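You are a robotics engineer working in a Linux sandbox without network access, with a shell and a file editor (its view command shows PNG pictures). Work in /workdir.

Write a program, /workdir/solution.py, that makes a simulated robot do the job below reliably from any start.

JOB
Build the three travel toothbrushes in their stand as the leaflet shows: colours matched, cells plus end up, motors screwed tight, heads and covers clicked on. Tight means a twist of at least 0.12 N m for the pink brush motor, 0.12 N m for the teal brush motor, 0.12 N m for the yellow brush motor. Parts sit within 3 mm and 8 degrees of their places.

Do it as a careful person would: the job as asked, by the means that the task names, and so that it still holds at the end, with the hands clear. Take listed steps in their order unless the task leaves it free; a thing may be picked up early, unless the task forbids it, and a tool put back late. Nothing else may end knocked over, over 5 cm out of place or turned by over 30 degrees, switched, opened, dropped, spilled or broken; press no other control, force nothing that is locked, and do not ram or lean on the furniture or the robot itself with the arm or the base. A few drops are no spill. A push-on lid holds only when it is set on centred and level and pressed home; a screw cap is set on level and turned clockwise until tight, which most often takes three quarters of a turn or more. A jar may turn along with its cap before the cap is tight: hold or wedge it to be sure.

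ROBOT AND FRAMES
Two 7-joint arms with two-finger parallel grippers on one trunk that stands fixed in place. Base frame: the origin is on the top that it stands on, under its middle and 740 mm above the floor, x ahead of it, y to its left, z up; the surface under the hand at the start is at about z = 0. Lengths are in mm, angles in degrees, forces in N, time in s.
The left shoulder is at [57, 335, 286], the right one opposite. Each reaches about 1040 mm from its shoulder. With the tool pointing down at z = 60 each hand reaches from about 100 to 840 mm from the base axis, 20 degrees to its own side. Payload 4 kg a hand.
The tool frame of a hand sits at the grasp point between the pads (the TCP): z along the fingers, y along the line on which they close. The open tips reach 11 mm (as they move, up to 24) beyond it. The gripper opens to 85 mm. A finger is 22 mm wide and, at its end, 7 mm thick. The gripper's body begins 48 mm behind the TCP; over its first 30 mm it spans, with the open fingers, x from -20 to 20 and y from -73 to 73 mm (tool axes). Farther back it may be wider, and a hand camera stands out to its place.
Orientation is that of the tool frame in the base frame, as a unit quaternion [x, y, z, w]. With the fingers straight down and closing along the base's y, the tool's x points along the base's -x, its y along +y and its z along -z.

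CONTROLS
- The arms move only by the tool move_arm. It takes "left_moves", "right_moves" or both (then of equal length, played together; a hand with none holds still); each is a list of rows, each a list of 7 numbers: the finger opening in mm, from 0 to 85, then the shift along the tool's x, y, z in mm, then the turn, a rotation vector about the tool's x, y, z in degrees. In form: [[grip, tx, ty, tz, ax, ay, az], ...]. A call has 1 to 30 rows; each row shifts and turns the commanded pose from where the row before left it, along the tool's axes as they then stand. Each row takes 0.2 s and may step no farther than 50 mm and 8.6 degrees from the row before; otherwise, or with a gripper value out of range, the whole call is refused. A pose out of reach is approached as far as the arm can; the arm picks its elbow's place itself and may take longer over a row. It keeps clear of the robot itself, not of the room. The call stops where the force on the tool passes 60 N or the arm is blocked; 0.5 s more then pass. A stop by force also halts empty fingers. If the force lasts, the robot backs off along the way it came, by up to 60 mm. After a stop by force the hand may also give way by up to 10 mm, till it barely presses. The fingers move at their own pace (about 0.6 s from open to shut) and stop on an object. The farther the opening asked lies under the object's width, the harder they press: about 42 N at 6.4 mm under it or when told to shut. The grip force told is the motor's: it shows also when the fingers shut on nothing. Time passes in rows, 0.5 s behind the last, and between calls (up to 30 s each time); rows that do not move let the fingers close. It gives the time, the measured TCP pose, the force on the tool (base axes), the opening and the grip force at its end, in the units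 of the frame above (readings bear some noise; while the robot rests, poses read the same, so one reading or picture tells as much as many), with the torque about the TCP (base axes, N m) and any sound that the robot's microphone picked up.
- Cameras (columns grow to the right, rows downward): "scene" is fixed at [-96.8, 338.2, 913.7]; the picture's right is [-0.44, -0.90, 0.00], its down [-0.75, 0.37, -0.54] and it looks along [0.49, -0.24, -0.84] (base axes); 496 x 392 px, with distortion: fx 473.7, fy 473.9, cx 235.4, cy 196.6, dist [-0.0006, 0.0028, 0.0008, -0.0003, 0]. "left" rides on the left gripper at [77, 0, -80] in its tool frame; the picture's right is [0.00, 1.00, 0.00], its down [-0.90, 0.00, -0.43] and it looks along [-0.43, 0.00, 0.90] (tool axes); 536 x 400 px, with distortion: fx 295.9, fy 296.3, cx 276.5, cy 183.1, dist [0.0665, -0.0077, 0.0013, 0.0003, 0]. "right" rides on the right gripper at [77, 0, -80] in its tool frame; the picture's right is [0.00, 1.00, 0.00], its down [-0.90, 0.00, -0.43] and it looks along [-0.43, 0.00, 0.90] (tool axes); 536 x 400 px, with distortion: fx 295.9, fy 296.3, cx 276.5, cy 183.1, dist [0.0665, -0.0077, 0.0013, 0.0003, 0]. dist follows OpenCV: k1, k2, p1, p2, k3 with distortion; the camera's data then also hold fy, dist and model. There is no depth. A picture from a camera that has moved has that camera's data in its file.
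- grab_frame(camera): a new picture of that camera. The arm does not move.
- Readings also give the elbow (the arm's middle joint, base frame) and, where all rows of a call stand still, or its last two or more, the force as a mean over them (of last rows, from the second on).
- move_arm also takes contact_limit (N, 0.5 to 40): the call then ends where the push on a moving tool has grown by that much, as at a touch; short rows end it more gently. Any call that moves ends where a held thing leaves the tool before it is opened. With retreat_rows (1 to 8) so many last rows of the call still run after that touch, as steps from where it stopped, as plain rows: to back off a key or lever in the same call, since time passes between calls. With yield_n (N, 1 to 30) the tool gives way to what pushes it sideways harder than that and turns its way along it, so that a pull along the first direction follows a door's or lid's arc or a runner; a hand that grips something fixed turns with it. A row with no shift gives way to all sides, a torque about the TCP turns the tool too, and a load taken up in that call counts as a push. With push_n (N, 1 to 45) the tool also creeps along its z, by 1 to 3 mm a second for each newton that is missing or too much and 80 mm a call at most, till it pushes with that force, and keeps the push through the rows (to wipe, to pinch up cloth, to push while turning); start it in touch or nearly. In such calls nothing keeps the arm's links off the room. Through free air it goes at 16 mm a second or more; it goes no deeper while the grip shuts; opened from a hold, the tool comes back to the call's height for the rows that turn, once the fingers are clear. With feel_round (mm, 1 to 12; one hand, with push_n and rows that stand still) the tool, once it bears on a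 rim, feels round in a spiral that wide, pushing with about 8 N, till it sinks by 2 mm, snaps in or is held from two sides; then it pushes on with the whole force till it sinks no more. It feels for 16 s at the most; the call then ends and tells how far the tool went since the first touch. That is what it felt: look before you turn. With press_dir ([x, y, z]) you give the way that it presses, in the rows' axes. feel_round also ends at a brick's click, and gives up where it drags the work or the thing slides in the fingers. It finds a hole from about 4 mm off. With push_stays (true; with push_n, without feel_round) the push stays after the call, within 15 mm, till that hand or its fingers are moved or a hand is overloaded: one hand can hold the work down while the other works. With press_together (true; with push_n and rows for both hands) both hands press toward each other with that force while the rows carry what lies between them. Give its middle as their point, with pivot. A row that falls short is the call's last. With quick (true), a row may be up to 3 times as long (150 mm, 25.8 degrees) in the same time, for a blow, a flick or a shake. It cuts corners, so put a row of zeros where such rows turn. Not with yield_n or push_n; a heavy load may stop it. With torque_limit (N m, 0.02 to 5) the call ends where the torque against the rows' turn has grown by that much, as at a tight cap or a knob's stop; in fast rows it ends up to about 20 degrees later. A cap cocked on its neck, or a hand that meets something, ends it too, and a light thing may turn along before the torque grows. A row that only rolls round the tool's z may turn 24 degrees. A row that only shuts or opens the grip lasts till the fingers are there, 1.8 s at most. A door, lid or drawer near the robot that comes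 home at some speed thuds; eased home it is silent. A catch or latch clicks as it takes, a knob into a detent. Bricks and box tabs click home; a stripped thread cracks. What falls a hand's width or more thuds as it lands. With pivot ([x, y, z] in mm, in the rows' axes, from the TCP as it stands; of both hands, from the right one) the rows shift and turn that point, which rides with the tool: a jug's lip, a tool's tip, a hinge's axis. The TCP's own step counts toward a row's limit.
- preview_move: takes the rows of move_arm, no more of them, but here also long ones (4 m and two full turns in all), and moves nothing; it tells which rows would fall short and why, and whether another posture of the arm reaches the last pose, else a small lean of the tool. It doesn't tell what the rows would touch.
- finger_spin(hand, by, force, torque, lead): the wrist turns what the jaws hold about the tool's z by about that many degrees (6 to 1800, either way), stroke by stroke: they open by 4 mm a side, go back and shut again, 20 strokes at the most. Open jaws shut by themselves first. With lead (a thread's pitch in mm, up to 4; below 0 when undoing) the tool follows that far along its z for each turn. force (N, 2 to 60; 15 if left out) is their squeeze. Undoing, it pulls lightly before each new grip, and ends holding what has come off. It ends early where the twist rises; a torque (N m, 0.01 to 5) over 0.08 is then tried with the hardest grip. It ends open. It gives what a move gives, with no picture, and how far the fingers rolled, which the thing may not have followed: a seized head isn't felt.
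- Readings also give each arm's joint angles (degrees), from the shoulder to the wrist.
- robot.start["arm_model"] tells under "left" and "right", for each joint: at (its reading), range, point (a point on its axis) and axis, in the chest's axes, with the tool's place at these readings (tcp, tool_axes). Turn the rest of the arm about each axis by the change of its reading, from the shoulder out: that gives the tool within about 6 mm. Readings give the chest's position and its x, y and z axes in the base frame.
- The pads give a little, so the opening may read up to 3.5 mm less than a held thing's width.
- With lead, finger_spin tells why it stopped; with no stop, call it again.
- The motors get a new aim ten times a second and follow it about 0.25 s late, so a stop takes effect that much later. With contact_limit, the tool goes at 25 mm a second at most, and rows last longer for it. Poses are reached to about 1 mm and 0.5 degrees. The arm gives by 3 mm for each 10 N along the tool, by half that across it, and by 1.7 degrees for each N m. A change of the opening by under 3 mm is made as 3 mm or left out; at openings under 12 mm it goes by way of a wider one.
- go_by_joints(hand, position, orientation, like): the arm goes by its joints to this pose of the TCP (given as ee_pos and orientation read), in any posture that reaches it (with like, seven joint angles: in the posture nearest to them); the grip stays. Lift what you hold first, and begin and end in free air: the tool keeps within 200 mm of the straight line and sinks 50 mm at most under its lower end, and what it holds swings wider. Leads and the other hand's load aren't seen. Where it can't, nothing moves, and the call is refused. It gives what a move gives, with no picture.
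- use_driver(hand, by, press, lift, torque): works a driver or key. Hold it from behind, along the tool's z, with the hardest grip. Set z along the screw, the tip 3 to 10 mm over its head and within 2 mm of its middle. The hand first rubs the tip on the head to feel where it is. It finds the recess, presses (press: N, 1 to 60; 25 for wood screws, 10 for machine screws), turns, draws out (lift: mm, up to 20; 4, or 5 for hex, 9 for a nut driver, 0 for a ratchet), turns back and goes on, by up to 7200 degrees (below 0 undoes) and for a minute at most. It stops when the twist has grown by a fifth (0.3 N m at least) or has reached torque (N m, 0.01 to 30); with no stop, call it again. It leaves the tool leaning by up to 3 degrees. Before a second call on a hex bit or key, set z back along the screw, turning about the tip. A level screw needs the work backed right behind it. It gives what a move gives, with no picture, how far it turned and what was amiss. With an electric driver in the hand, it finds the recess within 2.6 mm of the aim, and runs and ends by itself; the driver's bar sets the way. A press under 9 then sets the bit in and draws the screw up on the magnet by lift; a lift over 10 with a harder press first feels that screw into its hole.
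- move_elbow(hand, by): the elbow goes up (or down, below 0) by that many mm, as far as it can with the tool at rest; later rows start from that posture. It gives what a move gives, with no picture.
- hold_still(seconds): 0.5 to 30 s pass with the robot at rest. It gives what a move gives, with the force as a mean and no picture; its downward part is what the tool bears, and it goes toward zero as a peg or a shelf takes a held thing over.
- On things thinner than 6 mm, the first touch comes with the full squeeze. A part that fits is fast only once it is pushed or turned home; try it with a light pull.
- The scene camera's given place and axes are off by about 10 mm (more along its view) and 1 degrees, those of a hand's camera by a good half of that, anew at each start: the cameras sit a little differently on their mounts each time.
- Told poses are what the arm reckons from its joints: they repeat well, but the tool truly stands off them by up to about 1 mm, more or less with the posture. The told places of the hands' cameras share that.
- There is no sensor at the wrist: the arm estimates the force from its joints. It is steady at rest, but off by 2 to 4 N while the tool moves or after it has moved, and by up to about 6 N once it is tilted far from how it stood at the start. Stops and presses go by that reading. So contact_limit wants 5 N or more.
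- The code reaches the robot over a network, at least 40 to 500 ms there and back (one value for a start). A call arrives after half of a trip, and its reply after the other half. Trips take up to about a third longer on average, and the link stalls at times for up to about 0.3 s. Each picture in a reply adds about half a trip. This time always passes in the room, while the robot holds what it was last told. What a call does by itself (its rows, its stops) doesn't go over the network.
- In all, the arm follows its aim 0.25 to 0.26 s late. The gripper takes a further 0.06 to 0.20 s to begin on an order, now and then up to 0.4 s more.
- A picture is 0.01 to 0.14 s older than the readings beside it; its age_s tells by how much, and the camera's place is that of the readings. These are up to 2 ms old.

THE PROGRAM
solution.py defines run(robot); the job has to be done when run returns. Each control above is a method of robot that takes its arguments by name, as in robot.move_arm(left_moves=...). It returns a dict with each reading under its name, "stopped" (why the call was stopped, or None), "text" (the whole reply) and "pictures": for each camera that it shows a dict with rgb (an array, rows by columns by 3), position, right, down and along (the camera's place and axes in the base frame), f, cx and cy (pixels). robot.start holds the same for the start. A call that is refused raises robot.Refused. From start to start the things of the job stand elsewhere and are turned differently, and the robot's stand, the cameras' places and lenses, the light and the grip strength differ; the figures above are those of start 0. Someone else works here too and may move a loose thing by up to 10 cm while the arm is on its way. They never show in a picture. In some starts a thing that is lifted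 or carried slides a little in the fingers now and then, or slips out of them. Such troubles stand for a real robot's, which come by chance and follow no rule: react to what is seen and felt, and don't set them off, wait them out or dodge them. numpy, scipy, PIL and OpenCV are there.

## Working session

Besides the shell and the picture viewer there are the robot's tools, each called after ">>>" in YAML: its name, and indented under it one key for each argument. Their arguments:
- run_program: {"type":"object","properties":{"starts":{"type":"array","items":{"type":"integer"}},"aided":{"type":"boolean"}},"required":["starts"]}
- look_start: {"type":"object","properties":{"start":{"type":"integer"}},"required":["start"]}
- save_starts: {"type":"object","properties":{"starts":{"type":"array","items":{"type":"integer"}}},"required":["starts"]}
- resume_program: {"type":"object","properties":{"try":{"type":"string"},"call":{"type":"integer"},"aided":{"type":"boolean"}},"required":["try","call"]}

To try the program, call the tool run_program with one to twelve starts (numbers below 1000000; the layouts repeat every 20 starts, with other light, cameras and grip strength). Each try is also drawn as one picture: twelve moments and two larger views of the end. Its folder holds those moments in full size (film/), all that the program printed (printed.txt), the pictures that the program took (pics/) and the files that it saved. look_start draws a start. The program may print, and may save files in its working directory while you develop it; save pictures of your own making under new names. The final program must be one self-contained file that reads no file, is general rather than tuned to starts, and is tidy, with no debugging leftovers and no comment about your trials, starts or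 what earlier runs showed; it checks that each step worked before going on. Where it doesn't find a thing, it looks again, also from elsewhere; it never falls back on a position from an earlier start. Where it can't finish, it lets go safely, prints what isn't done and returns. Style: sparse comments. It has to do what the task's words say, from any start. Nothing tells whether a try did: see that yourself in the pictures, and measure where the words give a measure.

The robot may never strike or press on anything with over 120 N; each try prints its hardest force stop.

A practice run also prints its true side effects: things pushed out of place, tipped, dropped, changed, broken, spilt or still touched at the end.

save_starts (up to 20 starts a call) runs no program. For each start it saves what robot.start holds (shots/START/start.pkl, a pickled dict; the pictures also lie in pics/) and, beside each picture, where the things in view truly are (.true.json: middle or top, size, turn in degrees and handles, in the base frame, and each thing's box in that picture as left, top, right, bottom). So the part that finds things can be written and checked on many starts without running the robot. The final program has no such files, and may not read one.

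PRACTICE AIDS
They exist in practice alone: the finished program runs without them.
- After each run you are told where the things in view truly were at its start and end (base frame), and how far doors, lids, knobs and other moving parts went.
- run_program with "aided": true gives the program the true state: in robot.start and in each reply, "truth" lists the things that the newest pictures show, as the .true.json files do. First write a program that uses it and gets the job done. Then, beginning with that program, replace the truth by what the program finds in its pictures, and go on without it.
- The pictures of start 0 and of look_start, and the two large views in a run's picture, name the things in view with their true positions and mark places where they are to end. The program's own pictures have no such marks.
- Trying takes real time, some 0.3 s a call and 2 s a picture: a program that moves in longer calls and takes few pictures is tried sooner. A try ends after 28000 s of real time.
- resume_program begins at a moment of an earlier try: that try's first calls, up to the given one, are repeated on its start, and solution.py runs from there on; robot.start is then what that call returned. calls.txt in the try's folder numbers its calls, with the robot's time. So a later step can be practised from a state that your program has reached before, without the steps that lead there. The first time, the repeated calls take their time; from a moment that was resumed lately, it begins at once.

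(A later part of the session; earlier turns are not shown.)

```bash
cd /workdir; wc -l src/*.py dev/*.py; cat src/g_arm.py
```

```text
    84 src/a_geom.py
   121 src/b_view.py
   202 src/c_fit.py
    90 src/d_kin.py
    76 src/e_body.py
   363 src/f_find.py
   352 src/g_arm.py
   150 src/h_job.py
   481 src/i_work.py
    53 dev/cal0.py
    13 dev/common.py
    10 dev/data.py
     4 dev/ed.py
    78 dev/hooks.py
    74 dev/lab.py
    51 dev/lib0.py
    16 dev/load.py
    26 dev/meas.py
    15 dev/mont.py
    23 dev/off.py
    15 dev/replay.py
    18 dev/sheet.py
    24 dev/t_col.py
    29 dev/t_find.py
    24 dev/t_fit.py
    24 dev/t_gauge.py
    23 dev/t_kin.py
    13 dev/t_slide.py
     8 dev/tab.py
    12 dev/z.py
  2472 total


# ---------------------------------------------------------------- the room and the arms in it

class Room:
    """All that is known to stand around the robot. Until it has been looked at, a low ceiling of things is assumed."""

    def __init__(self):
        self.fixtures = mast()
        self.walls = []
        self.headroom = 310.0
        self.stand = self.busy = None
        self.boards, self.loose, self.brushes, self.arms = [], [], [], []

    def floor(self, points):
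        z = np.zeros(len(points))
        for board in self.boards:
            z[board.under(points)] = Board.top
        z[self.stand.under(points)] = DECK
        return z

    def put_stand(self, stand):
        self.stand = stand
        for brush in self.brushes:
            brush.base, brush.axis = at(stand.socket(brush.colour), 0), UP

    def tall(self, arm, skip=()):
        """Spheres round what may stand in the way of an arm or its view: all but the stand and the boards.

        The busy arm counts as parked, as it will be when the other one moves.
        """
        others = [other.spheres(PARKED if other is self.busy else None) for other in self.arms if other is not arm]
        parts = [part.spheres() for part in self.loose + self.brushes if part not in skip]
        return np.vstack([self.fixtures] + others + parts)

    def spheres(self, arm, skip=()):
        pegs = [rod(at(peg, 8), at(peg, 15), 10.5) for board in self.boards for peg in board.pegs
                if all(norm((peg - part.base)[:2]) > 12 for part in skip)]
        flat = [thing.spheres() for thing in self.boards + [self.stand] if thing]
        return np.vstack([self.tall(arm, skip), arm.column] + pegs + flat)


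class Arm:
    """One arm: its readings, the pose that it was last told, and ways to move it safely."""

    def __init__(self, robot, side, room, readings):
        self.robot, self.side, self.room, self.readings = robot, side, room, readings
        self.chain = Chain(robot.start, side)
        self.column = rod(at(self.chain.shoulder, 0), self.chain.shoulder, LINK)
        self.mount = np.zeros(6)
        self.load, self.sighted = None, None
        self.snapped, self.balks = False, 0
        self.grip = min(85.0, self.width)
        self.aim = self.p, self.R

    p = property(lambda self: np.array(self.readings[self.side + "_ee_pos"]))
    R = property(lambda self: Rotation.from_quat(self.readings[self.side + "_orientation"]).as_matrix())
    q = property(lambda self: np.array(self.readings[self.side + "_joint angles"]))
    width = property(lambda self: self.readings[self.side + "_grip_width"])
    force = property(lambda self: np.array(self.readings[self.side + "_contact_force"]))
    moment = property(lambda self: np.array(self.readings[self.side + "_moment"]))

    def spheres(self, q=None):
        q = np.array([self.q if q is None else q])
        _, _, p, R = self.chain.forward(q)
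        hand = p + np.array([(0, 0, 0), (0, 30, -60), (0, -30, -60), (50, 0, -90), (45, 0, -140)]) @ R[0].T
        return np.vstack([self.column, balls(link_points(self.chain, q), LINK), balls(hand, 58.0)])

    def note(self, reply, may_stop=False):
        self.readings.update(reply)
        self.snapped |= "snap" in reply["text"]
        short = "out of reach" in reply["text"]
        if reply["stopped"] or short:
            self.aim = self.p, self.R
        if self.load is not None and "left the tool" in reply["text"]:
            self.load = None
            raise Trouble("the part slipped out of the fingers")
        if reply["stopped"] and not may_stop:
            raise Trouble(f"the {self.side} arm was stopped: {reply['stopped']}")
        if short:
            raise Balk(f"the {self.side} arm fell short")
        return bool(reply["stopped"])

    # ---- short moves

    def play(self, steps, **limits):
        """Runs steps (shift, turn) in the tool's axes; tells whether one of the limits ended them."""
        for k in range(0, len(steps), 30):
            rows = [[float(self.grip)] + [float(v) for v in step] for step in steps[k:k + 30]]
            reply = self.robot.move_arm(**{self.side + "_moves": rows}, **limits)
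            for row in rows:
                p, R = self.aim
                self.aim = p + R @ row[1:4], R @ Rotation.from_rotvec(row[4:], degrees=True).as_matrix()
            if self.note(reply, may_stop=bool(limits)):
                return True
        return False

    def slide(self, p, R=None, step=25.0, rest=2, **limits):
        p0, R0 = self.aim
        swing = Rotation.from_matrix(R0.T @ (R0 if R is None else R)).as_rotvec(degrees=True)
        n = int(max(norm(p - p0) / step, norm(swing) / 7)) + 1
        steps = [np.r_[(p - p0) @ R0 @ turn(swing, norm(swing) * k / n), swing] / n for k in range(n)]
        return self.play(steps + [np.zeros(6)] * rest, **limits)

    def jaws(self, width):
        if width != self.grip:
            self.grip = width
            self.play([np.zeros(6)] * 2)

    def pose_for(self, point, axis):
        """The pose next to the aim in which the load's lower end is at a point, along an axis."""
        R = self.aim[1]
        now = R @ self.load.axis
        R = turn(np.cross(now, axis), angle(now, axis)) @ R
        return point - R @ self.load.base, R

    def settle(self, point, tip=np.zeros(3)):
        """Takes out what is left between a point of the tool and its place."""
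        for _ in range(3):
            miss = point - self.p - self.R @ tip
            if norm(miss) > 6:
                raise Trouble(f"the {self.side} hand doesn't get to its place")
            if norm(miss[:2]) < 0.3 and abs(miss[2]) < 0.8:
                break
            self.slide(self.aim[0] + 0.85 * miss, rest=1)

    def feel(self, p, step=5.0, limit=7):
        """Goes straight to a point; tells whether something held it up. A short push tells a touch from noise."""
        while self.slide(p, step=step, rest=1, contact_limit=limit):
            here, left = self.p, p - self.aim[0]
            if norm(left) < 1.5:
                break
            push = min(3.0, norm(left))
            self.slide(self.aim[0] + push * unit(left), step=2)
            note('   felt', r1(here), r1(self.p - here), r1(self.force))  # dev
            if (self.p - here) @ unit(left) < 0.6 * push:
                return True
        return False

    def ease(self):
        """Takes the push off what the hand bears on."""
        self.slide(at(self.aim[0], self.p[2] + 0.5), step=3, rest=1)

    def rise(self):
        """Straight up, until the hand and its load are above the things near it."""
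        heights = np.arange(0, 250, 10.0)
        p, R = self.aim
        gap, low = self.hand_gaps(p + np.outer(heights, UP), np.tile(R, (len(heights), 1, 1)))
        free = np.minimum(gap, low - self.room.headroom)
        if free[0] < 6:
            self.slide(p + heights[np.minimum(free, 12).argmax()] * UP, step=18, rest=0)

    # ---- clearances and postures

    def hand_gaps(self, p, R, width=None, skip=(), most=40.0):
        """With a width, the gaps of the bare hand opened that far; else of the hand as it is."""
        return hand_gaps(p, R, width or self.width, None if width else self.load,
                         self.room.spheres(self, skip), self.room.walls, most)

    def link_gaps(self, q):
        points = link_points(self.chain, q)
        spheres = self.room.tall(self)
        spheres = spheres[spheres[:, 2] + spheres[:, 3] > points[..., 2].min() - LINK - 40]
        gaps = [(cdist(points[:, k], spheres[:, :3]) - spheres[:, 3]).min(1) - 8 for k in range(points.shape[1])]
        gaps += [offset - (points @ normal).max(1) for normal, offset in self.room.walls]
        return np.min(gaps + [points[..., 2].min(1) - 30], 0) - LINK

    def shifted(self, q, shift):
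        """The postures that these become when the tool goes straight by a shift, and whether it can."""
        _, _, p, R = self.chain.forward(q)
        for share in np.linspace(0, 1, int(np.max(norm(shift)) / 50) + 2)[1:]:
            q, good = self.chain.follow(q, p + share * shift, R, rounds=2)
        return q, good & (self.chain.slack(q) > 3) & (q[:, 5] > 8)

    def options(self, p, R, cost, near, hover=0.0, least=0.0, pull=0.006, **hand):
        """Safe postures for these poses, best first, as (cost, posture, pose's number).

        The postures are those at hover above the poses, from where the hand can come straight down.
        """
        hover = np.broadcast_to(hover, len(p))
        gap, live = np.full(len(p), 14.0), np.arange(len(p))
        for share in (0, 0.15, 0.35, 0.65, 1) if hover.any() else (0,):
            here, low = self.hand_gaps(p[live] + np.outer(share * hover[live], UP), R[live], most=14.0, **hand)
            gap[live] = np.minimum(gap[live], here)
            live = live[(gap[live] > 0) & (low > least)]
            if not len(live):
                return []
        q, k = self.chain.postures(p[live], R[live], np.arange(-75, 76, 15.0))
        good = (self.chain.slack(q) > 5) & (q[:, 5] > 12)
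        q, k = q[good], live[k[good]]
        if not len(q):
            return []
        tight = np.minimum(q - self.chain.low, self.chain.high - q)
        cost = (cost[k] + 3 * (1 - gap[k] / 14) ** 2 + pull * norm(q - near) + (ramp(tight, 20, 0) ** 2).sum(1)
                + ramp(q[:, 5], 35, 10) + ramp(q[:, 1], 5, -25) + (q[:, 2] / 90) ** 2)
        found = []
        for chunk in np.array_split(np.argsort(cost), len(q) // 250 + 1):
            above, good = self.shifted(q[chunk], np.outer(hover[k[chunk]], UP))
            links = np.minimum(self.link_gaps(q[chunk]), self.link_gaps(above))
            total = cost[chunk] + 2 * ramp(links, 45, 0) ** 2
            found += [(total[n], above[n], k[chunk[n]]) for n in np.nonzero(good & (links > 0))[0]]
            if len(found) > 200:
                break
        return sorted(found, key=lambda option: option[0])

    # ---- long moves

    def route(self, goal):
        """Postures to go by, straight in the joints, that keep the arm and its load clear; if any are found."""
        def gaps(q):
            gap, low = self.hand_gaps(*self.chain.forward(q)[2:], most=30.0)
            return np.min([gap, low - self.room.headroom, self.link_gaps(q) + 15], 0)

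        start, legs = self.q, {}
        need = min(4.0, *gaps(np.array([start, goal]))) - 1.5

        def cost(stops):
            total = 0.0
            for a, b in zip(stops, stops[1:]):
                key = a.tobytes() + b.tobytes()
                if key not in legs:
                    gap = gaps(np.linspace(a, b, int(norm(b - a) / 2.5) + 2))
                    legs[key] = np.inf if gap.min() < need else 15 + norm(b - a) + 25 * (ramp(gap, 30, 0) ** 2).sum()
                total += legs[key]
                if total == np.inf:
                    break
            return total

        def raised(q):
            above, good = self.shifted(np.tile(q, (3, 1)), np.outer([50, 130, 260], UP))
            return [[]] + [[a] for a in above[good]]

        ways = [[start, goal]]
        if cost(ways[0]) > 45 + norm(goal - start):
            ends = list(itertools.product(raised(start), raised(goal)))
            ways = [[start] + a + b + [goal] for a, b in ends]
            rng = np.random.default_rng(0)
            while min(map(cost, ways)) == np.inf and len(ways) < 150:
                a, b = ends[rng.integers(len(ends))]
                via = (start + goal) / 2 + rng.uniform() * (PARKED - (start + goal) / 2) * [1, 1, 1, 1, 1, 1, 0]
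                ways.append([start] + a + [np.clip(via + rng.normal(0, 12, 7), self.chain.low + 8, self.chain.high - 8)] + b + [goal])
        best = min(ways, key=cost)
        return best[1:] if cost(best) < np.inf else []

    def leg(self, q, splits=3):
        _, _, path, tools = self.chain.forward(np.linspace(self.q, q, 16))
        stray = norm(path - np.linspace(path[0], path[-1], 16)).max()
        if not splits or (stray < 140 and path[:, 2].min() > min(path[0, 2], path[-1, 2]) - 30):
            try:
                reply = self.robot.go_by_joints(hand=self.side, position=path[-1].tolist(), like=q.tolist(),
                                                orientation=Rotation.from_matrix(tools[-1]).as_quat().tolist())
                self.aim = path[-1], tools[-1]
                self.note(reply)
                return
            except self.robot.Refused as refusal:
                if not splits:
                    raise Balk(f"the {self.side} arm can't go there: {refusal}")
        self.leg((self.q + q) / 2, splits - 1)
        self.leg(q, splits - 1)

    def travel(self, *goals):
        """Goes to the first of these postures to which there is a clear way."""
        if abs(self.q - goals[0]).max() < 0.5:
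            return
        self.rise()
        way = []
        for _ in range(4):
            if goals and not way:
                way = self.route(goals[0])
                goals = [q for q in goals if norm(q - goals[0]) > 30]
        if not way:
            raise Balk(f"the {self.side} arm finds no clear way")
        for q in way:
            self.leg(q)

    def park(self):
        if abs(self.q - PARKED).max() > 12:
            self.travel(PARKED)

    # ---- looking

    def look(self, skip=(), at_load=False, pic=None):
        """A picture, with what hides the parts in skip (or the load) marked in it."""
        view = View(pic or self.robot.grab_frame(camera=self.side)["pictures"][self.side], self.mount)
        view.arm = self
        view.hulls = list(self.p + finger_corners(self.width) @ self.R.T)
        if self.load is not None and not at_load:
            held = self.load.moved(self.p, self.R)
            view.hulls += [np.vstack([circle(held.base, held.axis, h, max(r0, r1) + 1, 12)[0] for h in (h0, h1)])
                           for h0, r0, h1, r1, _ in held.shape.cones]
        if at_load:
            return view
        view.robot = np.vstack([self.column] + [arm.spheres() for arm in self.room.arms if arm is not self])
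        return view.block(self.room.tall(self, skip), view.hulls)

    def sight_load(self, view):
        held = self.load.moved(self.p, self.R)
        return Fit([view], held.shape, held.colour, held.base, held.axis, (3, 0.3, 3, 0.3, 5, 0.3), frame=self.R)

    def check_load(self):
        """Looks whether the load still sits in the fingers where it is thought to, or as it looked when taken."""
        fit, before = self.sight_load(self.look(at_load=True)), self.sighted
        sight = unit(self.load.middle - CAMERA)

        def amount(slid):
            return max(norm(np.cross(slid[:3], sight)) / 3, norm(slid[:3]) / 9, abs(slid[4]) / 8)

        slid = min(fit.moved, fit.moved - before.moved, key=amount)
        note('   load', r1(slid), 'amount', r1(amount(slid), 2), 'match', round(before.match, 2), round(fit.match, 2), fit.count, 'width', self.width)  # dev
        if amount(slid) > 1 or fit.match < 0.4 * before.match:
            middle = self.load.middle + slid[:3]
            self.load.axis = turn((0, 1, 0), slid[4]) @ self.load.axis
            self.load.base = middle - self.load.shape.middle * self.load.axis
            raise Trouble(f"the {self.load.name} has slid in the fingers")

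    def viewpoints(self, target, skip, near, ranges=(175, 240), slant=28.0, size=16.0):
        """Safe postures from which a point is in clear view, best first, with the line of sight of each."""
        rays = unit([(-0.25, 0, 1), (-0.25, 0.42, 1), (-0.25, -0.42, 1)])
        if self.load is not None:
            held = self.load.spheres()
            clear = (norm(np.cross(held[:, None, :3] - CAMERA, rays)) - held[:, 3:]).min(0)
            rays = rays[clear >= min(size, clear.max()) - 1]
        else:
            rays = rays[:1]
        frames = np.array([hand_frame(yaw, lean) for yaw in range(0, 360, 15) for lean in (-15, 0, 15, 30, 45)])
        f, r, d = lattice(range(len(frames)), range(len(rays)), ranges).astype(int).T
        R = frames[f]
        sight = np.einsum("nkl,nl->nk", R, rays[r])
        eye = target - d[:, None] * sight
        tall = self.room.tall(self, skip)
        tall = tall[norm(tall[:, :3] - target) < max(ranges) + 60]
        offset = tall[:, :3] - target
        along = np.clip(-sight @ offset.T, 0, d[:, None])
        miss = np.sqrt(np.maximum((offset ** 2).sum(1) + along * (along + 2 * sight @ offset.T), 0)) - tall[:, 3]
        cost = (4 * ramp(miss.min(1, initial=99), size, -4) + ((np.degrees(np.arccos(-sight[:, 2])) - slant) / 22) ** 2
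                + (d - ranges[0]) / 90)
        found = self.options(eye - R @ CAMERA, R, cost, near, least=self.room.headroom + 8)
        return [(c, q, sight[k]) for c, q, k in found]

    def inspect(self, target, skip, near=None, **how):
        """Two pictures of a point from different sides, the last from close to the posture near."""
        found = self.viewpoints(target, skip, self.q if near is None else near, **how)
        if not found:
            raise Balk(f"the {self.side} hand gets no view of the place")
        _, q, sight = found[0]
        aside = sorted(found, key=lambda o: o[0] + 0.004 * norm(o[1] - q) + 5 * ramp(angle(o[2], sight), 42, 10))
        views = []
        for options in (found, aside) if near is None else (aside, found):
            self.travel(*[option[1] for option in options])
            self.play([np.zeros(6)])
            views.append(self.look(skip))
        return views
```

```bash
cd /workdir; cat src/i_work.py
```

```text
# ---------------------------------------------------------------- taking hold

# grip: where the fingers take a part, from its lower end; depth: how far their tips reach past that;
# opening, squeeze: their width before and at the grip. Then heights above the table: entry, where the
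# part's lower end meets the brush; inside, where it is surely past that; seat, where it belongs; home,
# the highest that pictures may show it there; and clear, which the fingertips must stay above.
Hold = namedtuple("Hold", "grip depth opening squeeze entry inside seat home clear")
HOLDS = {
    "handle": Hold(37.5, 10, 42, 20.0, 24, 16, 4, 6.6, 25.5),
    "cell": Hold(43.0, 8, 28, 9.0, 62, 52, 8, 10.6, 63.5),
    "ring": Hold(2.0, 4, 38, 23.0, 62, 56, 48, 50.6, 0),
    "motor": Hold(26.0, 10, 42, 19.0, 66, 59.5, 52, 53.8, 0),
    "head": Hold(17.0, 10, 28, 5.0, 115, 111.5, 100, 104, 0),
    "cover": Hold(62.0, 10, 40, 22.5, 168, 97, 92.5, 95.1, 0),
}
YAWS = np.arange(0, 360, 15.0)
NUDGES = ((0, 0), (0, 0), (1.3, 0), (-1.3, 0), (0, 1.1), (0, -1.1), (2.6, 0), (-2.6, 0))


def tip_height(p, R, width):
    """The height of the fingertips' lowest corner."""
    return p[..., 2] + tip_reach(width) * R[..., 2, 2] - 11 * abs(R[..., 2, 0])


def flat_on(part, floor):
    return part.kind == "ring" and part.base[2] < floor + 4


def grasps(part, floor, any_way):
    """Poses in which the fingers take a part, and what speaks against each.

    Unless any_way, only those that can stand it on a brush.
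    """
    hold, grips, sides = HOLDS[part.kind], [HOLDS[part.kind].grip], [0]
    if flat_on(part, floor):
        R, sides = [hand_frame(yaw) for yaw in YAWS], [0, -6, 6]
    elif part.lying:
        R = [hand_frame(bearing(way * part.axis), lean) for way in (1, -1) for lean in range(-60, 46, 15)]
        grips = part.shape.middle * np.array([1, 0.6, 1.4]) if any_way else grips
    else:
        upward = part.axis * np.sign(part.axis[2])
        tilt = turn(np.cross(UP, upward), angle(UP, upward) * (angle(UP, upward) > 6))
        R = [tilt @ hand_frame(yaw, lean) for yaw in YAWS for lean in (-30, -15, 0, 15, 30, 45, 60)]
        grips = grips if part.axis[2] > 0 else [max(12, part.shape.length - 55)]
    k, grip, side = lattice(range(len(R)), grips, sides).T
    R = np.array(R)[k.astype(int)]
    p = part.base + np.outer(grip, part.axis) + side[:, None] * R[:, :, 0]
    p += (hold.depth - tip_reach(hold.squeeze)) * R[:, :, 2]
    support = max(floor, part.base[2] + 5 if part.kind == "head" and not part.lying else 0)
    p[:, 2] += np.maximum(support + 1.5 - tip_height(p, R, hold.squeeze), 0)
    cost = (np.degrees(np.arccos(-R[:, 2, 2])) / 40) ** 2 + (abs(side) + abs(grip - grips[0])) / 6
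    keep = any_way | (abs(upright_lean(part.axis @ R)) < 62)
    return p[keep], R[keep], cost[keep]


def upright_lean(axis):
    """The hand's lean at which an axis, given in the tool's frame, points up."""
    return np.degrees(np.arctan2(-axis[..., 0], -axis[..., 2]))


def holdings(load, part):
    """Poses in which a hand's load takes the place of a part."""
    lean = upright_lean(load.axis)
    if part.lying:
        R = np.array([hand_frame(bearing(way * part.axis), lean - 90 * way) for way in (1, -1)])
    else:
        R = np.array([hand_frame(yaw, lean) for yaw in YAWS])
    return part.base - R @ load.base, R


def release_height(load):
    """How low the hand can bring the lower end of its load on a brush."""
    hold = HOLDS[load.kind]
    R = hand_frame(0, upright_lean(load.axis))
    return max(hold.seat, hold.clear - tip_height(-R @ load.base, R, hold.squeeze))


def in_hand(part, p, R):
    return part.moved(-p @ R, R.T)


# ---------------------------------------------------------------- the job

class Job(Scout):
    setbacks = 0  # in the step at hand; the more there are, the more the choice of a hold is varied

    def seatings(self, arm, load, brush, near):
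        """Postures above a brush from which the load can go down onto it, best first."""
        hold, low = HOLDS[load.kind], release_height(load)
        R = np.array([hand_frame(yaw, upright_lean(load.axis)) for yaw in YAWS])
        return arm.options(brush.point(low) - R @ load.base, R, np.zeros(len(R)), near, pull=0.003,
                           hover=max(hold.entry + 25, self.room.headroom + 15) - low, width=hold.opening, skip=[brush])

    def takings(self, arm, part, p, R, cost):
        floor = self.room.floor(part.middle[None])[0]
        return arm.options(p, R, cost, arm.q, hover=self.room.headroom + 15 - floor, pull=0.003,
                           width=HOLDS[part.kind].opening, skip=[part])

    def plan(self, part, brush, arms):
        """The best way to take a part: (cost, arm, posture above it, pose, whether it then fits the brush)."""
        floor, plans = self.room.floor(part.middle[None])[0], []
        for any_way in (False, True):
            p, R, cost = grasps(part, floor, any_way)
            leans = np.rint(upright_lean(part.axis @ R))
            cost += 20 if any_way else (leans / 45) ** 2 + 0.5 * (leans < 0)
            cost += max(self.setbacks - 1, 0) * np.random.default_rng(self.setbacks).random(len(p))
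            for arm in arms if len(p) else ():
                best = {}
                for total, q, k in self.takings(arm, part, p, R, cost + 0.3 * (arm is not self.arm) + 12 * arm.balks):
                    best.setdefault(leans[k], (total, q, k))
                for total, q, k in list(best.values())[:4]:
                    after = [(0,)] if any_way else self.seatings(arm, in_hand(part, p[k], R[k]), brush, q)
                    plans += [(total + then[0], arm, q, (p[k], R[k]), not any_way) for then in after[:1]]
            if any(plan[0] < 20 for plan in plans):
                break
        return min(plans, key=lambda plan: plan[0], default=(np.inf, None, None, None, False))

    def refind(self, part, views):
        """The part as two close views show it, also if it has been moved; and whether it is where it was."""
        room = self.room
        seen = part.fitted(views, 4, 9, either_way=part.kind != "ring")
        note('   refind', part.name, r1(seen.middle), r1(seen.axis, 2), round(seen.match, 2), round(seen.like, 2))  # dev
        room.loose.remove(part)
        if seen.score < 0.55:
            found = find_parts(views, [(part.kind, part.colour)] * 3, room, part.middle, 150)
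            found = [p for p in found if not any(map(p.overlaps, room.loose))]
            if not found:
                raise Trouble(f"the {part.name} isn't where it was")
            seen = found[0]
        room.loose.append(seen)
        return seen, norm(seen.middle - part.middle) < 15 and angle(seen.axis, part.axis) < 30

    def fetch(self, kind, brush):
        """Takes the next part for a brush, so that it can be set on."""
        room, wanted, in_way = self.room, part_for(kind, brush), []
        for _ in range(8):
            if not any((p.kind, p.colour) == wanted for p in room.loose):
                self.look_again()
            choice, in_way = in_way or [p for p in room.loose if (p.kind, p.colour) == wanted], []
            if not choice:
                raise Trouble(f"no {kind} for the {brush.name} is to be seen")
            (cost, taker, q, _, fits), part = min(((self.plan(p, brush, self.arms), p) for p in choice), key=lambda e: e[0][0])
            note('  plan', part.name, taker and taker.side, round(cost, 1), fits)  # dev
            arm = self.use(taker or min(self.arms, key=lambda a: abs(norm(a.chain.shoulder - part.middle) - 550)))
            arm.jaws(HOLDS[part.kind].opening)
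            part, still = self.refind(part, arm.inspect(part.middle, [part], near=q))
            if not still:
                continue
            _, _, q, pose, fits = self.plan(part, brush, [arm])
            if q is not None:
                self.pick(part, q, *pose)
                if fits and (part.kind, part.colour) == wanted:
                    return
                self.set_down(brush)
            elif not self.within_reach(part, brush, room.loose):
                in_way = self.blockers(part, brush)
                if not in_way:
                    self.shove(part, brush)
        raise Trouble(f"no good hold on the {kind} was found")

    def within_reach(self, part, brush, loose):
        """Whether a part could be taken if these were the loose parts."""
        loose, self.room.loose = self.room.loose, loose
        arm = self.plan(part, brush, self.arms)[1]
        self.room.loose = loose
        return arm is not None

    def blockers(self, part, brush):
        """The neighbours that can be moved away and so would free a part."""
        loose = self.room.loose
        return [other for other in loose if 0 < norm(other.middle - part.middle) < 100
                and (other.lying or other.kind in STEPS[:2]) and self.within_reach(other, brush, loose)
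                and self.within_reach(part, brush, [p for p in loose if p is not other])]

    def shoves(self, part, brush):
        """Ways to push a lying part lengthwise to where it can be taken: (arm, posture, pose, push, the part there)."""
        room, body = self.room, part.spheres()
        things, others = room.spheres(self.arm, [part]), [p for p in room.loose if p is not part]

        def squeeze(shift):
            return min((cdist(body[:, :3] + shift, things[:, :3]) - body[:, 3:] - things[:, 3]).min(), 0)

        for far, way in itertools.product(range(30, 181, 25), (1, -1)):
            ahead = way * unit(at(part.axis, 0))
            there, push = part.moved((far - 10) * ahead, np.eye(3)), (far + 8) * ahead
            if (min(squeeze(s * ahead) for s in range(5, far + 1, 5)) < squeeze(0) - 4
                    or not self.within_reach(there, brush, others)):
                continue
            yaws, leans, sides = lattice(YAWS[::6], range(-30, 46, 15), (0, -6, 6)).T
            R = np.array([hand_frame(bearing(ahead) + yaw, lean) for yaw, lean in zip(yaws, leans)])
            end = part.base + (way < 0) * part.shape.length * part.axis
            p = end - 17 * ahead + np.outer(sides, np.cross(UP, ahead)) - tip_reach(0) * R[:, :, 2]
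            p[:, 2] += max(part.middle[2] - 3.5, 3) - tip_height(p, R, 0)
            for arm in self.arms:
                clear = np.array([arm.hand_gaps(p + s * push, R, 1, [part])[0] for s in np.linspace(0, 1, 12)]).min(0) > 0
                cost = abs(leans) / 20 + abs(sides) / 3 + 100 * ~clear
                for _, q, k in arm.options(p, R, cost, arm.q, hover=room.headroom + 15, width=1)[:20]:
                    after, good = arm.shifted(q[None], push - (room.headroom + 15) * UP)
                    if clear[k] and good[0] and arm.link_gaps(after)[0] > 0:
                        yield arm, q, (p[k], R[k]), push, there

    def shove(self, part, brush):
        """Pushes a part out from beside whatever keeps the fingers from it."""
        for arm, q, (p, R), push, there in self.shoves(part, brush) if part.lying else ():
            note('   shove', arm.side, r1(p), r1(push))  # dev
            self.use(arm).jaws(0.0)
            arm.travel(q)
            arm.slide(p + 35 * UP, R, rest=0)
            if arm.feel(p, limit=8):
                raise Trouble(f"the fingers met something beside the {part.name}")
            arm.feel(p + push, limit=10)
            self.room.loose[self.room.loose.index(part)] = there
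            arm.slide(arm.aim[0] - 4 * unit(push), rest=0)
            return arm.rise()
        raise Trouble(f"the {part.name} is out of the hands' reach")

    def pick(self, part, q, p, R):
        arm, hold = self.arm, HOLDS[part.kind]
        arm.travel(q)
        arm.slide(at(p, p[2] + max(part.spheres()[:, 2].max() + 25 - tip_height(p, R, hold.opening), 20)), R, rest=0)
        if arm.feel(p, limit=8):
            raise Trouble(f"the fingers met something beside the {part.name}")
        arm.settle(p)
        seen = part.fitted([arm.look([part])], 1, 5)
        note('   at grasp', r1(seen.middle - part.middle), round(seen.match, 2), round(seen.like, 2), 'lean', r1(upright_lean(part.axis @ R)))  # dev
        if seen.score < 0.3:
            raise Trouble(f"the {part.name} isn't between the fingers")
        if flat_on(part, self.room.floor(part.middle[None])[0]):
            arm.slide(arm.aim[0] - 2.5 * UP)
        arm.jaws(hold.squeeze)
        note('   width', arm.width, arm.readings[arm.side + '_gripper_force'])  # dev
        if not max(hold.squeeze + 0.9, 2 * part.shape.cones[0][1] - 4.5) < arm.width < 2 * part.shape.radius + 2:
            raise Trouble(f"the fingers missed the {part.name}")
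        self.room.loose.remove(part)
        arm.load = in_hand(part, arm.p, arm.R)
        arm.load.base[1] = arm.load.axis[1] = 0
        arm.sighted = arm.sight_load(arm.look(at_load=True))
        arm.slide(arm.aim[0] + 14 * UP, step=4, rest=0)
        arm.rise()

    def let_go(self):
        arm = self.arm
        kind, arm.load = arm.load.kind, None
        arm.jaws(HOLDS[kind].opening)
        arm.rise()

    def set_down(self, brush):
        """Puts the load on a free spot, so that it can be taken the right way from there."""
        arm, room, load = self.arm, self.room, self.arm.load
        spots = lattice(np.arange(240, 601, 40), np.arange(-280, 281, 40), [20])
        things = room.spheres(arm)
        free = (cdist(spots, things[:, :3]) - things[:, 3]).min(1)
        spots = spots[np.argsort(4 * ramp(free, 130, 50) + norm(spots - at((430, 0.3 * arm.chain.shoulder[1]), 20)) / 200)]
        axes = [UP] + list(heading(YAWS[::2])) * (load.kind != "ring")
        choices = []
        for spot in spots[:12]:
            for axis in axes:
                rest = load.shape.middle if axis is UP else load.shape.radius
                part = Part(load.kind, load.colour, at(spot, rest + 0.3) - load.shape.middle * axis, axis)
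                p, R = holdings(load, part)
                p[:, 2] += np.maximum(1 - tip_height(p, R, arm.grip), 0)
                for cost, q, k in self.takings(arm, part, p, R, 10 * (R[:, 2, 2] > -0.45))[:1]:
                    choices.append((cost + min(self.plan(part, brush, [arm])[0], 50), q, p[k], R[k]))
            if any(choice[0] < 10 for choice in choices):
                break
        if not choices:
            raise Trouble(f"there is no place to put the {load.name} down")
        _, q, p, R = min(choices, key=lambda choice: choice[0])
        note('   set down', round(_, 1), r1(p))  # dev
        arm.travel(q)
        arm.slide(p + 35 * UP, R, rest=0)
        arm.feel(p - 2 * UP)
        arm.ease()
        room.loose.append(load.moved(arm.p, arm.R))
        self.let_go()

    def locate(self, brush, doubt=None, **how):
        """Measures where a brush stands, also if the stand has been moved; gives the views."""
        room, side_on = self.room, doubt not in (None, "cell")
        if side_on:
            how = dict(ranges=(190, 250), slant=48)
        for _ in range(3):
            views = self.arm.inspect(brush.point(0.75 * brush.top[2]) if side_on else brush.top, [brush], **how)
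            if brush.measure(views, doubt):
                return views
            for view in views:
                view.block(room.fixtures, view.hulls)
            score, stand = find_stand(views, room.stand.middle, 130)
            if score > 0.25:
                room.put_stand(stand)
        raise Trouble(f"the {brush.name} isn't to be seen")

    def examine(self, kind, brush):
        """Looks whether a part is on a brush, and notes how high it sits."""
        self.use(self.willing()[0])
        brush.heights.setdefault(kind, HOLDS[kind].seat)
        height = brush.gauge(self.locate(brush, doubt=kind), kind)
        self.truth(None, brush)  # dev
        if height is None:
            del brush.heights[kind]
        else:
            brush.heights[kind] = max(height, HOLDS[kind].seat)
        return height is not None

    def seating(self, brush):
        found = self.seatings(self.arm, self.arm.load, brush, self.arm.q)
        if not found:
            raise Balk(f"the {self.arm.load.name} can't be brought to the {brush.name}")
        return [option[1] for option in found]

    def insert(self, brush):
        """Lowers the load onto the brush; where it bears on a rim, looks again and tries beside it."""
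        arm, kind = self.arm, self.arm.load.kind
        hold = HOLDS[kind]
        for attempt, nudge in enumerate(NUDGES):
            if attempt < 2:
                arm.rise()
                self.locate(brush, near=self.seating(brush)[0])
                arm.travel(*self.seating(brush))
                arm.slide(*arm.pose_for(brush.point(hold.entry + 22), brush.axis), rest=1)
                arm.check_load()
            ahead = unit(np.cross(arm.R[:, 1], UP))
            start = brush.point(hold.entry + 5) + nudge[0] * ahead + nudge[1] * arm.R[:, 1]
            arm.slide(*arm.pose_for(start, brush.axis), step=6, rest=1)
            arm.settle(start, arm.load.base)
            arm.look(at_load=True)  # dev
            self.truth(arm.load, brush)  # dev
            arm.feel(arm.aim[0] - (hold.entry + 5 - release_height(arm.load)) * brush.axis, step=2.5)
            height = arm.load.moved(arm.p, arm.R).base[2]
            note('   insert', kind, nudge, 'height', round(height, 1), r1(arm.force))  # dev
            if height < hold.inside:
                brush.heights[kind] = hold.seat
                return
            arm.slide(arm.aim[0] + (hold.entry + 8 - height) * brush.axis, step=5, rest=0)
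        raise Trouble(f"the {arm.load.name} doesn't go in")

    def bear_down(self, force, step=4.0):
        """Pushes straight down, harder step by step, up to a force or until something snaps in."""
        arm = self.arm
        place = arm.p
        for _ in range(12):
            if arm.snapped or arm.force[2] > force - 2:
                break
            arm.slide(arm.aim[0] + 0.7 * at(place - arm.p, 0) - min(0.4 * (force - arm.force[2]), step) * UP, step=2.5)
            note('   push', r1(arm.p), r1(arm.force))  # dev

    def above(self, brush, height, width, arms, wrist=0):
        """Brings the first upright hand that can over a brush; gives the pose with its fingertips at a height."""
        R = np.array([hand_frame(yaw) for yaw in YAWS])
        p = brush.point(height + tip_reach(width))
        for arm in arms:
            found = arm.options(np.tile(p, (len(R), 1)), R, np.zeros(len(R)), arm.q, hover=brush.top[2] + 20 - height,
                                pull=0 if wrist else 0.006, width=max(width, 1), skip=[brush])
            if found:
                _, q, k = min(found, key=lambda o: o[0] + bool(wrist) * abs(o[1][6] * arm.chain.signs[6] - wrist) / 15)
                self.use(arm).jaws(width)
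                arm.travel(q)
                return p, R[k]
        raise Trouble(f"no hand can get over the {brush.name}")

    def press(self, brush):
        """Pushes the brush's top part home with the shut fingertips."""
        p, R = self.above(brush, brush.top[2] + 6, 0.0, self.willing())
        arm = self.arm
        arm.snapped = False
        arm.slide(p, R, step=10, rest=1)
        arm.settle(p)
        if arm.slide(arm.aim[0] - 15 * UP, step=2.5, contact_limit=7):
            self.bear_down(48)
        arm.ease()
        arm.rise()
        arm.jaws(HOLDS["cover"].opening)

    def screw(self, brush):
        """Turns the motor a full turn further than its thread is long.

        The hand presses down meanwhile, so that the handle slips in its socket only well past tight.
        The elbow swings with each stroke, so an arm by the wall comes last and takes short strokes.
        """
        hold, (normal, _) = HOLDS["motor"], self.room.walls[0]
        cramped = {arm: arm.chain.shoulder @ normal > 200 for arm in self.arms}
        p, R = self.above(brush, hold.seat + 20, hold.opening, sorted(self.willing(), key=cramped.get), wrist=-70)
        arm = self.arm
        arm.slide(at(p, arm.aim[0][2]), R, rest=0)
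        if arm.feel(p, limit=8):
            raise Trouble("the fingers met something beside the motor")
        stroke = np.array([[0, 0, 0, 0, 0, 18.0]] * (4 if cramped[arm] else 10))
        arm.snapped = False
        for count in range(round(3 * 360 / stroke.sum())):
            if count:
                arm.play(-stroke)
            arm.settle(p)
            arm.jaws(hold.squeeze)
            if not 22 < arm.width < 28:
                raise Trouble("the fingers missed the motor")
            self.bear_down(20, step=8)
            height = arm.p[2]  # dev
            q = arm.q  # dev
            arm.play(np.vstack([stroke, np.zeros(6)]))
            note('   stroke', r1(q, 0), r1(arm.q, 0), 'links', r1(arm.link_gaps(np.array([q, arm.q]))), 'sunk', r1(height - arm.p[2], 2), r1(arm.force), r1(arm.moment[2], 2))  # dev
            arm.ease()
            arm.jaws(hold.opening)
        arm.rise()

    def fit_on(self, kind, brush, again):
        """One part onto one brush, made fast and checked."""
        hold, fast = HOLDS[kind], kind in STEPS[:3]
        if not (again and self.examine(kind, brush)):
            self.fetch(kind, brush)
            self.arm.snapped = False
            self.insert(brush)
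            if kind == "head":
                self.bear_down(48)
            fast |= kind != "motor" and self.arm.snapped
            self.arm.ease()
            self.let_go()
            self.examine(kind, brush)
        for attempt in range(4):
            if kind not in brush.heights:
                raise Trouble("it isn't on the brush")
            if brush.heights[kind] < hold.home and (fast or attempt > 1):
                brush.heights[kind] = hold.seat
                return
            if kind == "motor":
                self.screw(brush)
            else:
                self.press(brush)
            fast |= kind == "motor" or self.arm.snapped
            self.examine(kind, brush)
        raise Trouble("it doesn't go home")

    def recover(self, brush):
        arm = self.arm
        arm.ease()
        if arm.load is None:
            arm.jaws(min(max(arm.grip, arm.width + 10 * (arm.width > arm.grip + 1)), 85))
        arm.rise()
        if arm.load is not None:
            self.set_down(brush)

    def build(self, kind, brush):
        for arm in self.arms:
            arm.balks = 0
        for self.setbacks in range(7):
            try:
                if self.setbacks:
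                    self.recover(brush)
                return self.fit_on(kind, brush, again=self.setbacks > 0)
            except self.mishaps as trouble:
                self.arm.balks += isinstance(trouble, Balk)
                print(f"{brush.name}, {kind}: {trouble}")
                note(traceback.format_exc() if not isinstance(trouble, Trouble) else '')  # dev
        raise Trouble(f"the {kind} of the {brush.name} isn't in place")

    def withdraw(self):
        """Puts down what is still held and takes both hands out of the way."""
        for arm in sorted(self.arms, key=lambda a: a is not self.arm):
            self.room.busy = arm
            try:
                if self.room.brushes:
                    self.recover(self.room.brushes[0])
                arm.park()
            except self.mishaps as trouble:
                print(f"The {arm.side} arm stays where it is: {trouble}")


def run(robot):
    job, done = Job(robot), []
    try:
        job.prepare()
        job.checkpoint()  # dev
        for kind, brush in itertools.product(STEPS, job.room.brushes):
            job.build(kind, brush)
            done.append((kind, brush.colour))
        print("All three toothbrushes are built.")
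    except job.mishaps as trouble:
        left = [f"{colour} {kind}" for kind, colour in itertools.product(STEPS, COLOURS) if (kind, colour) not in done]
        print(f"Stopped, as {trouble}. Not done: {', '.join(left)}.")
    job.withdraw()
```

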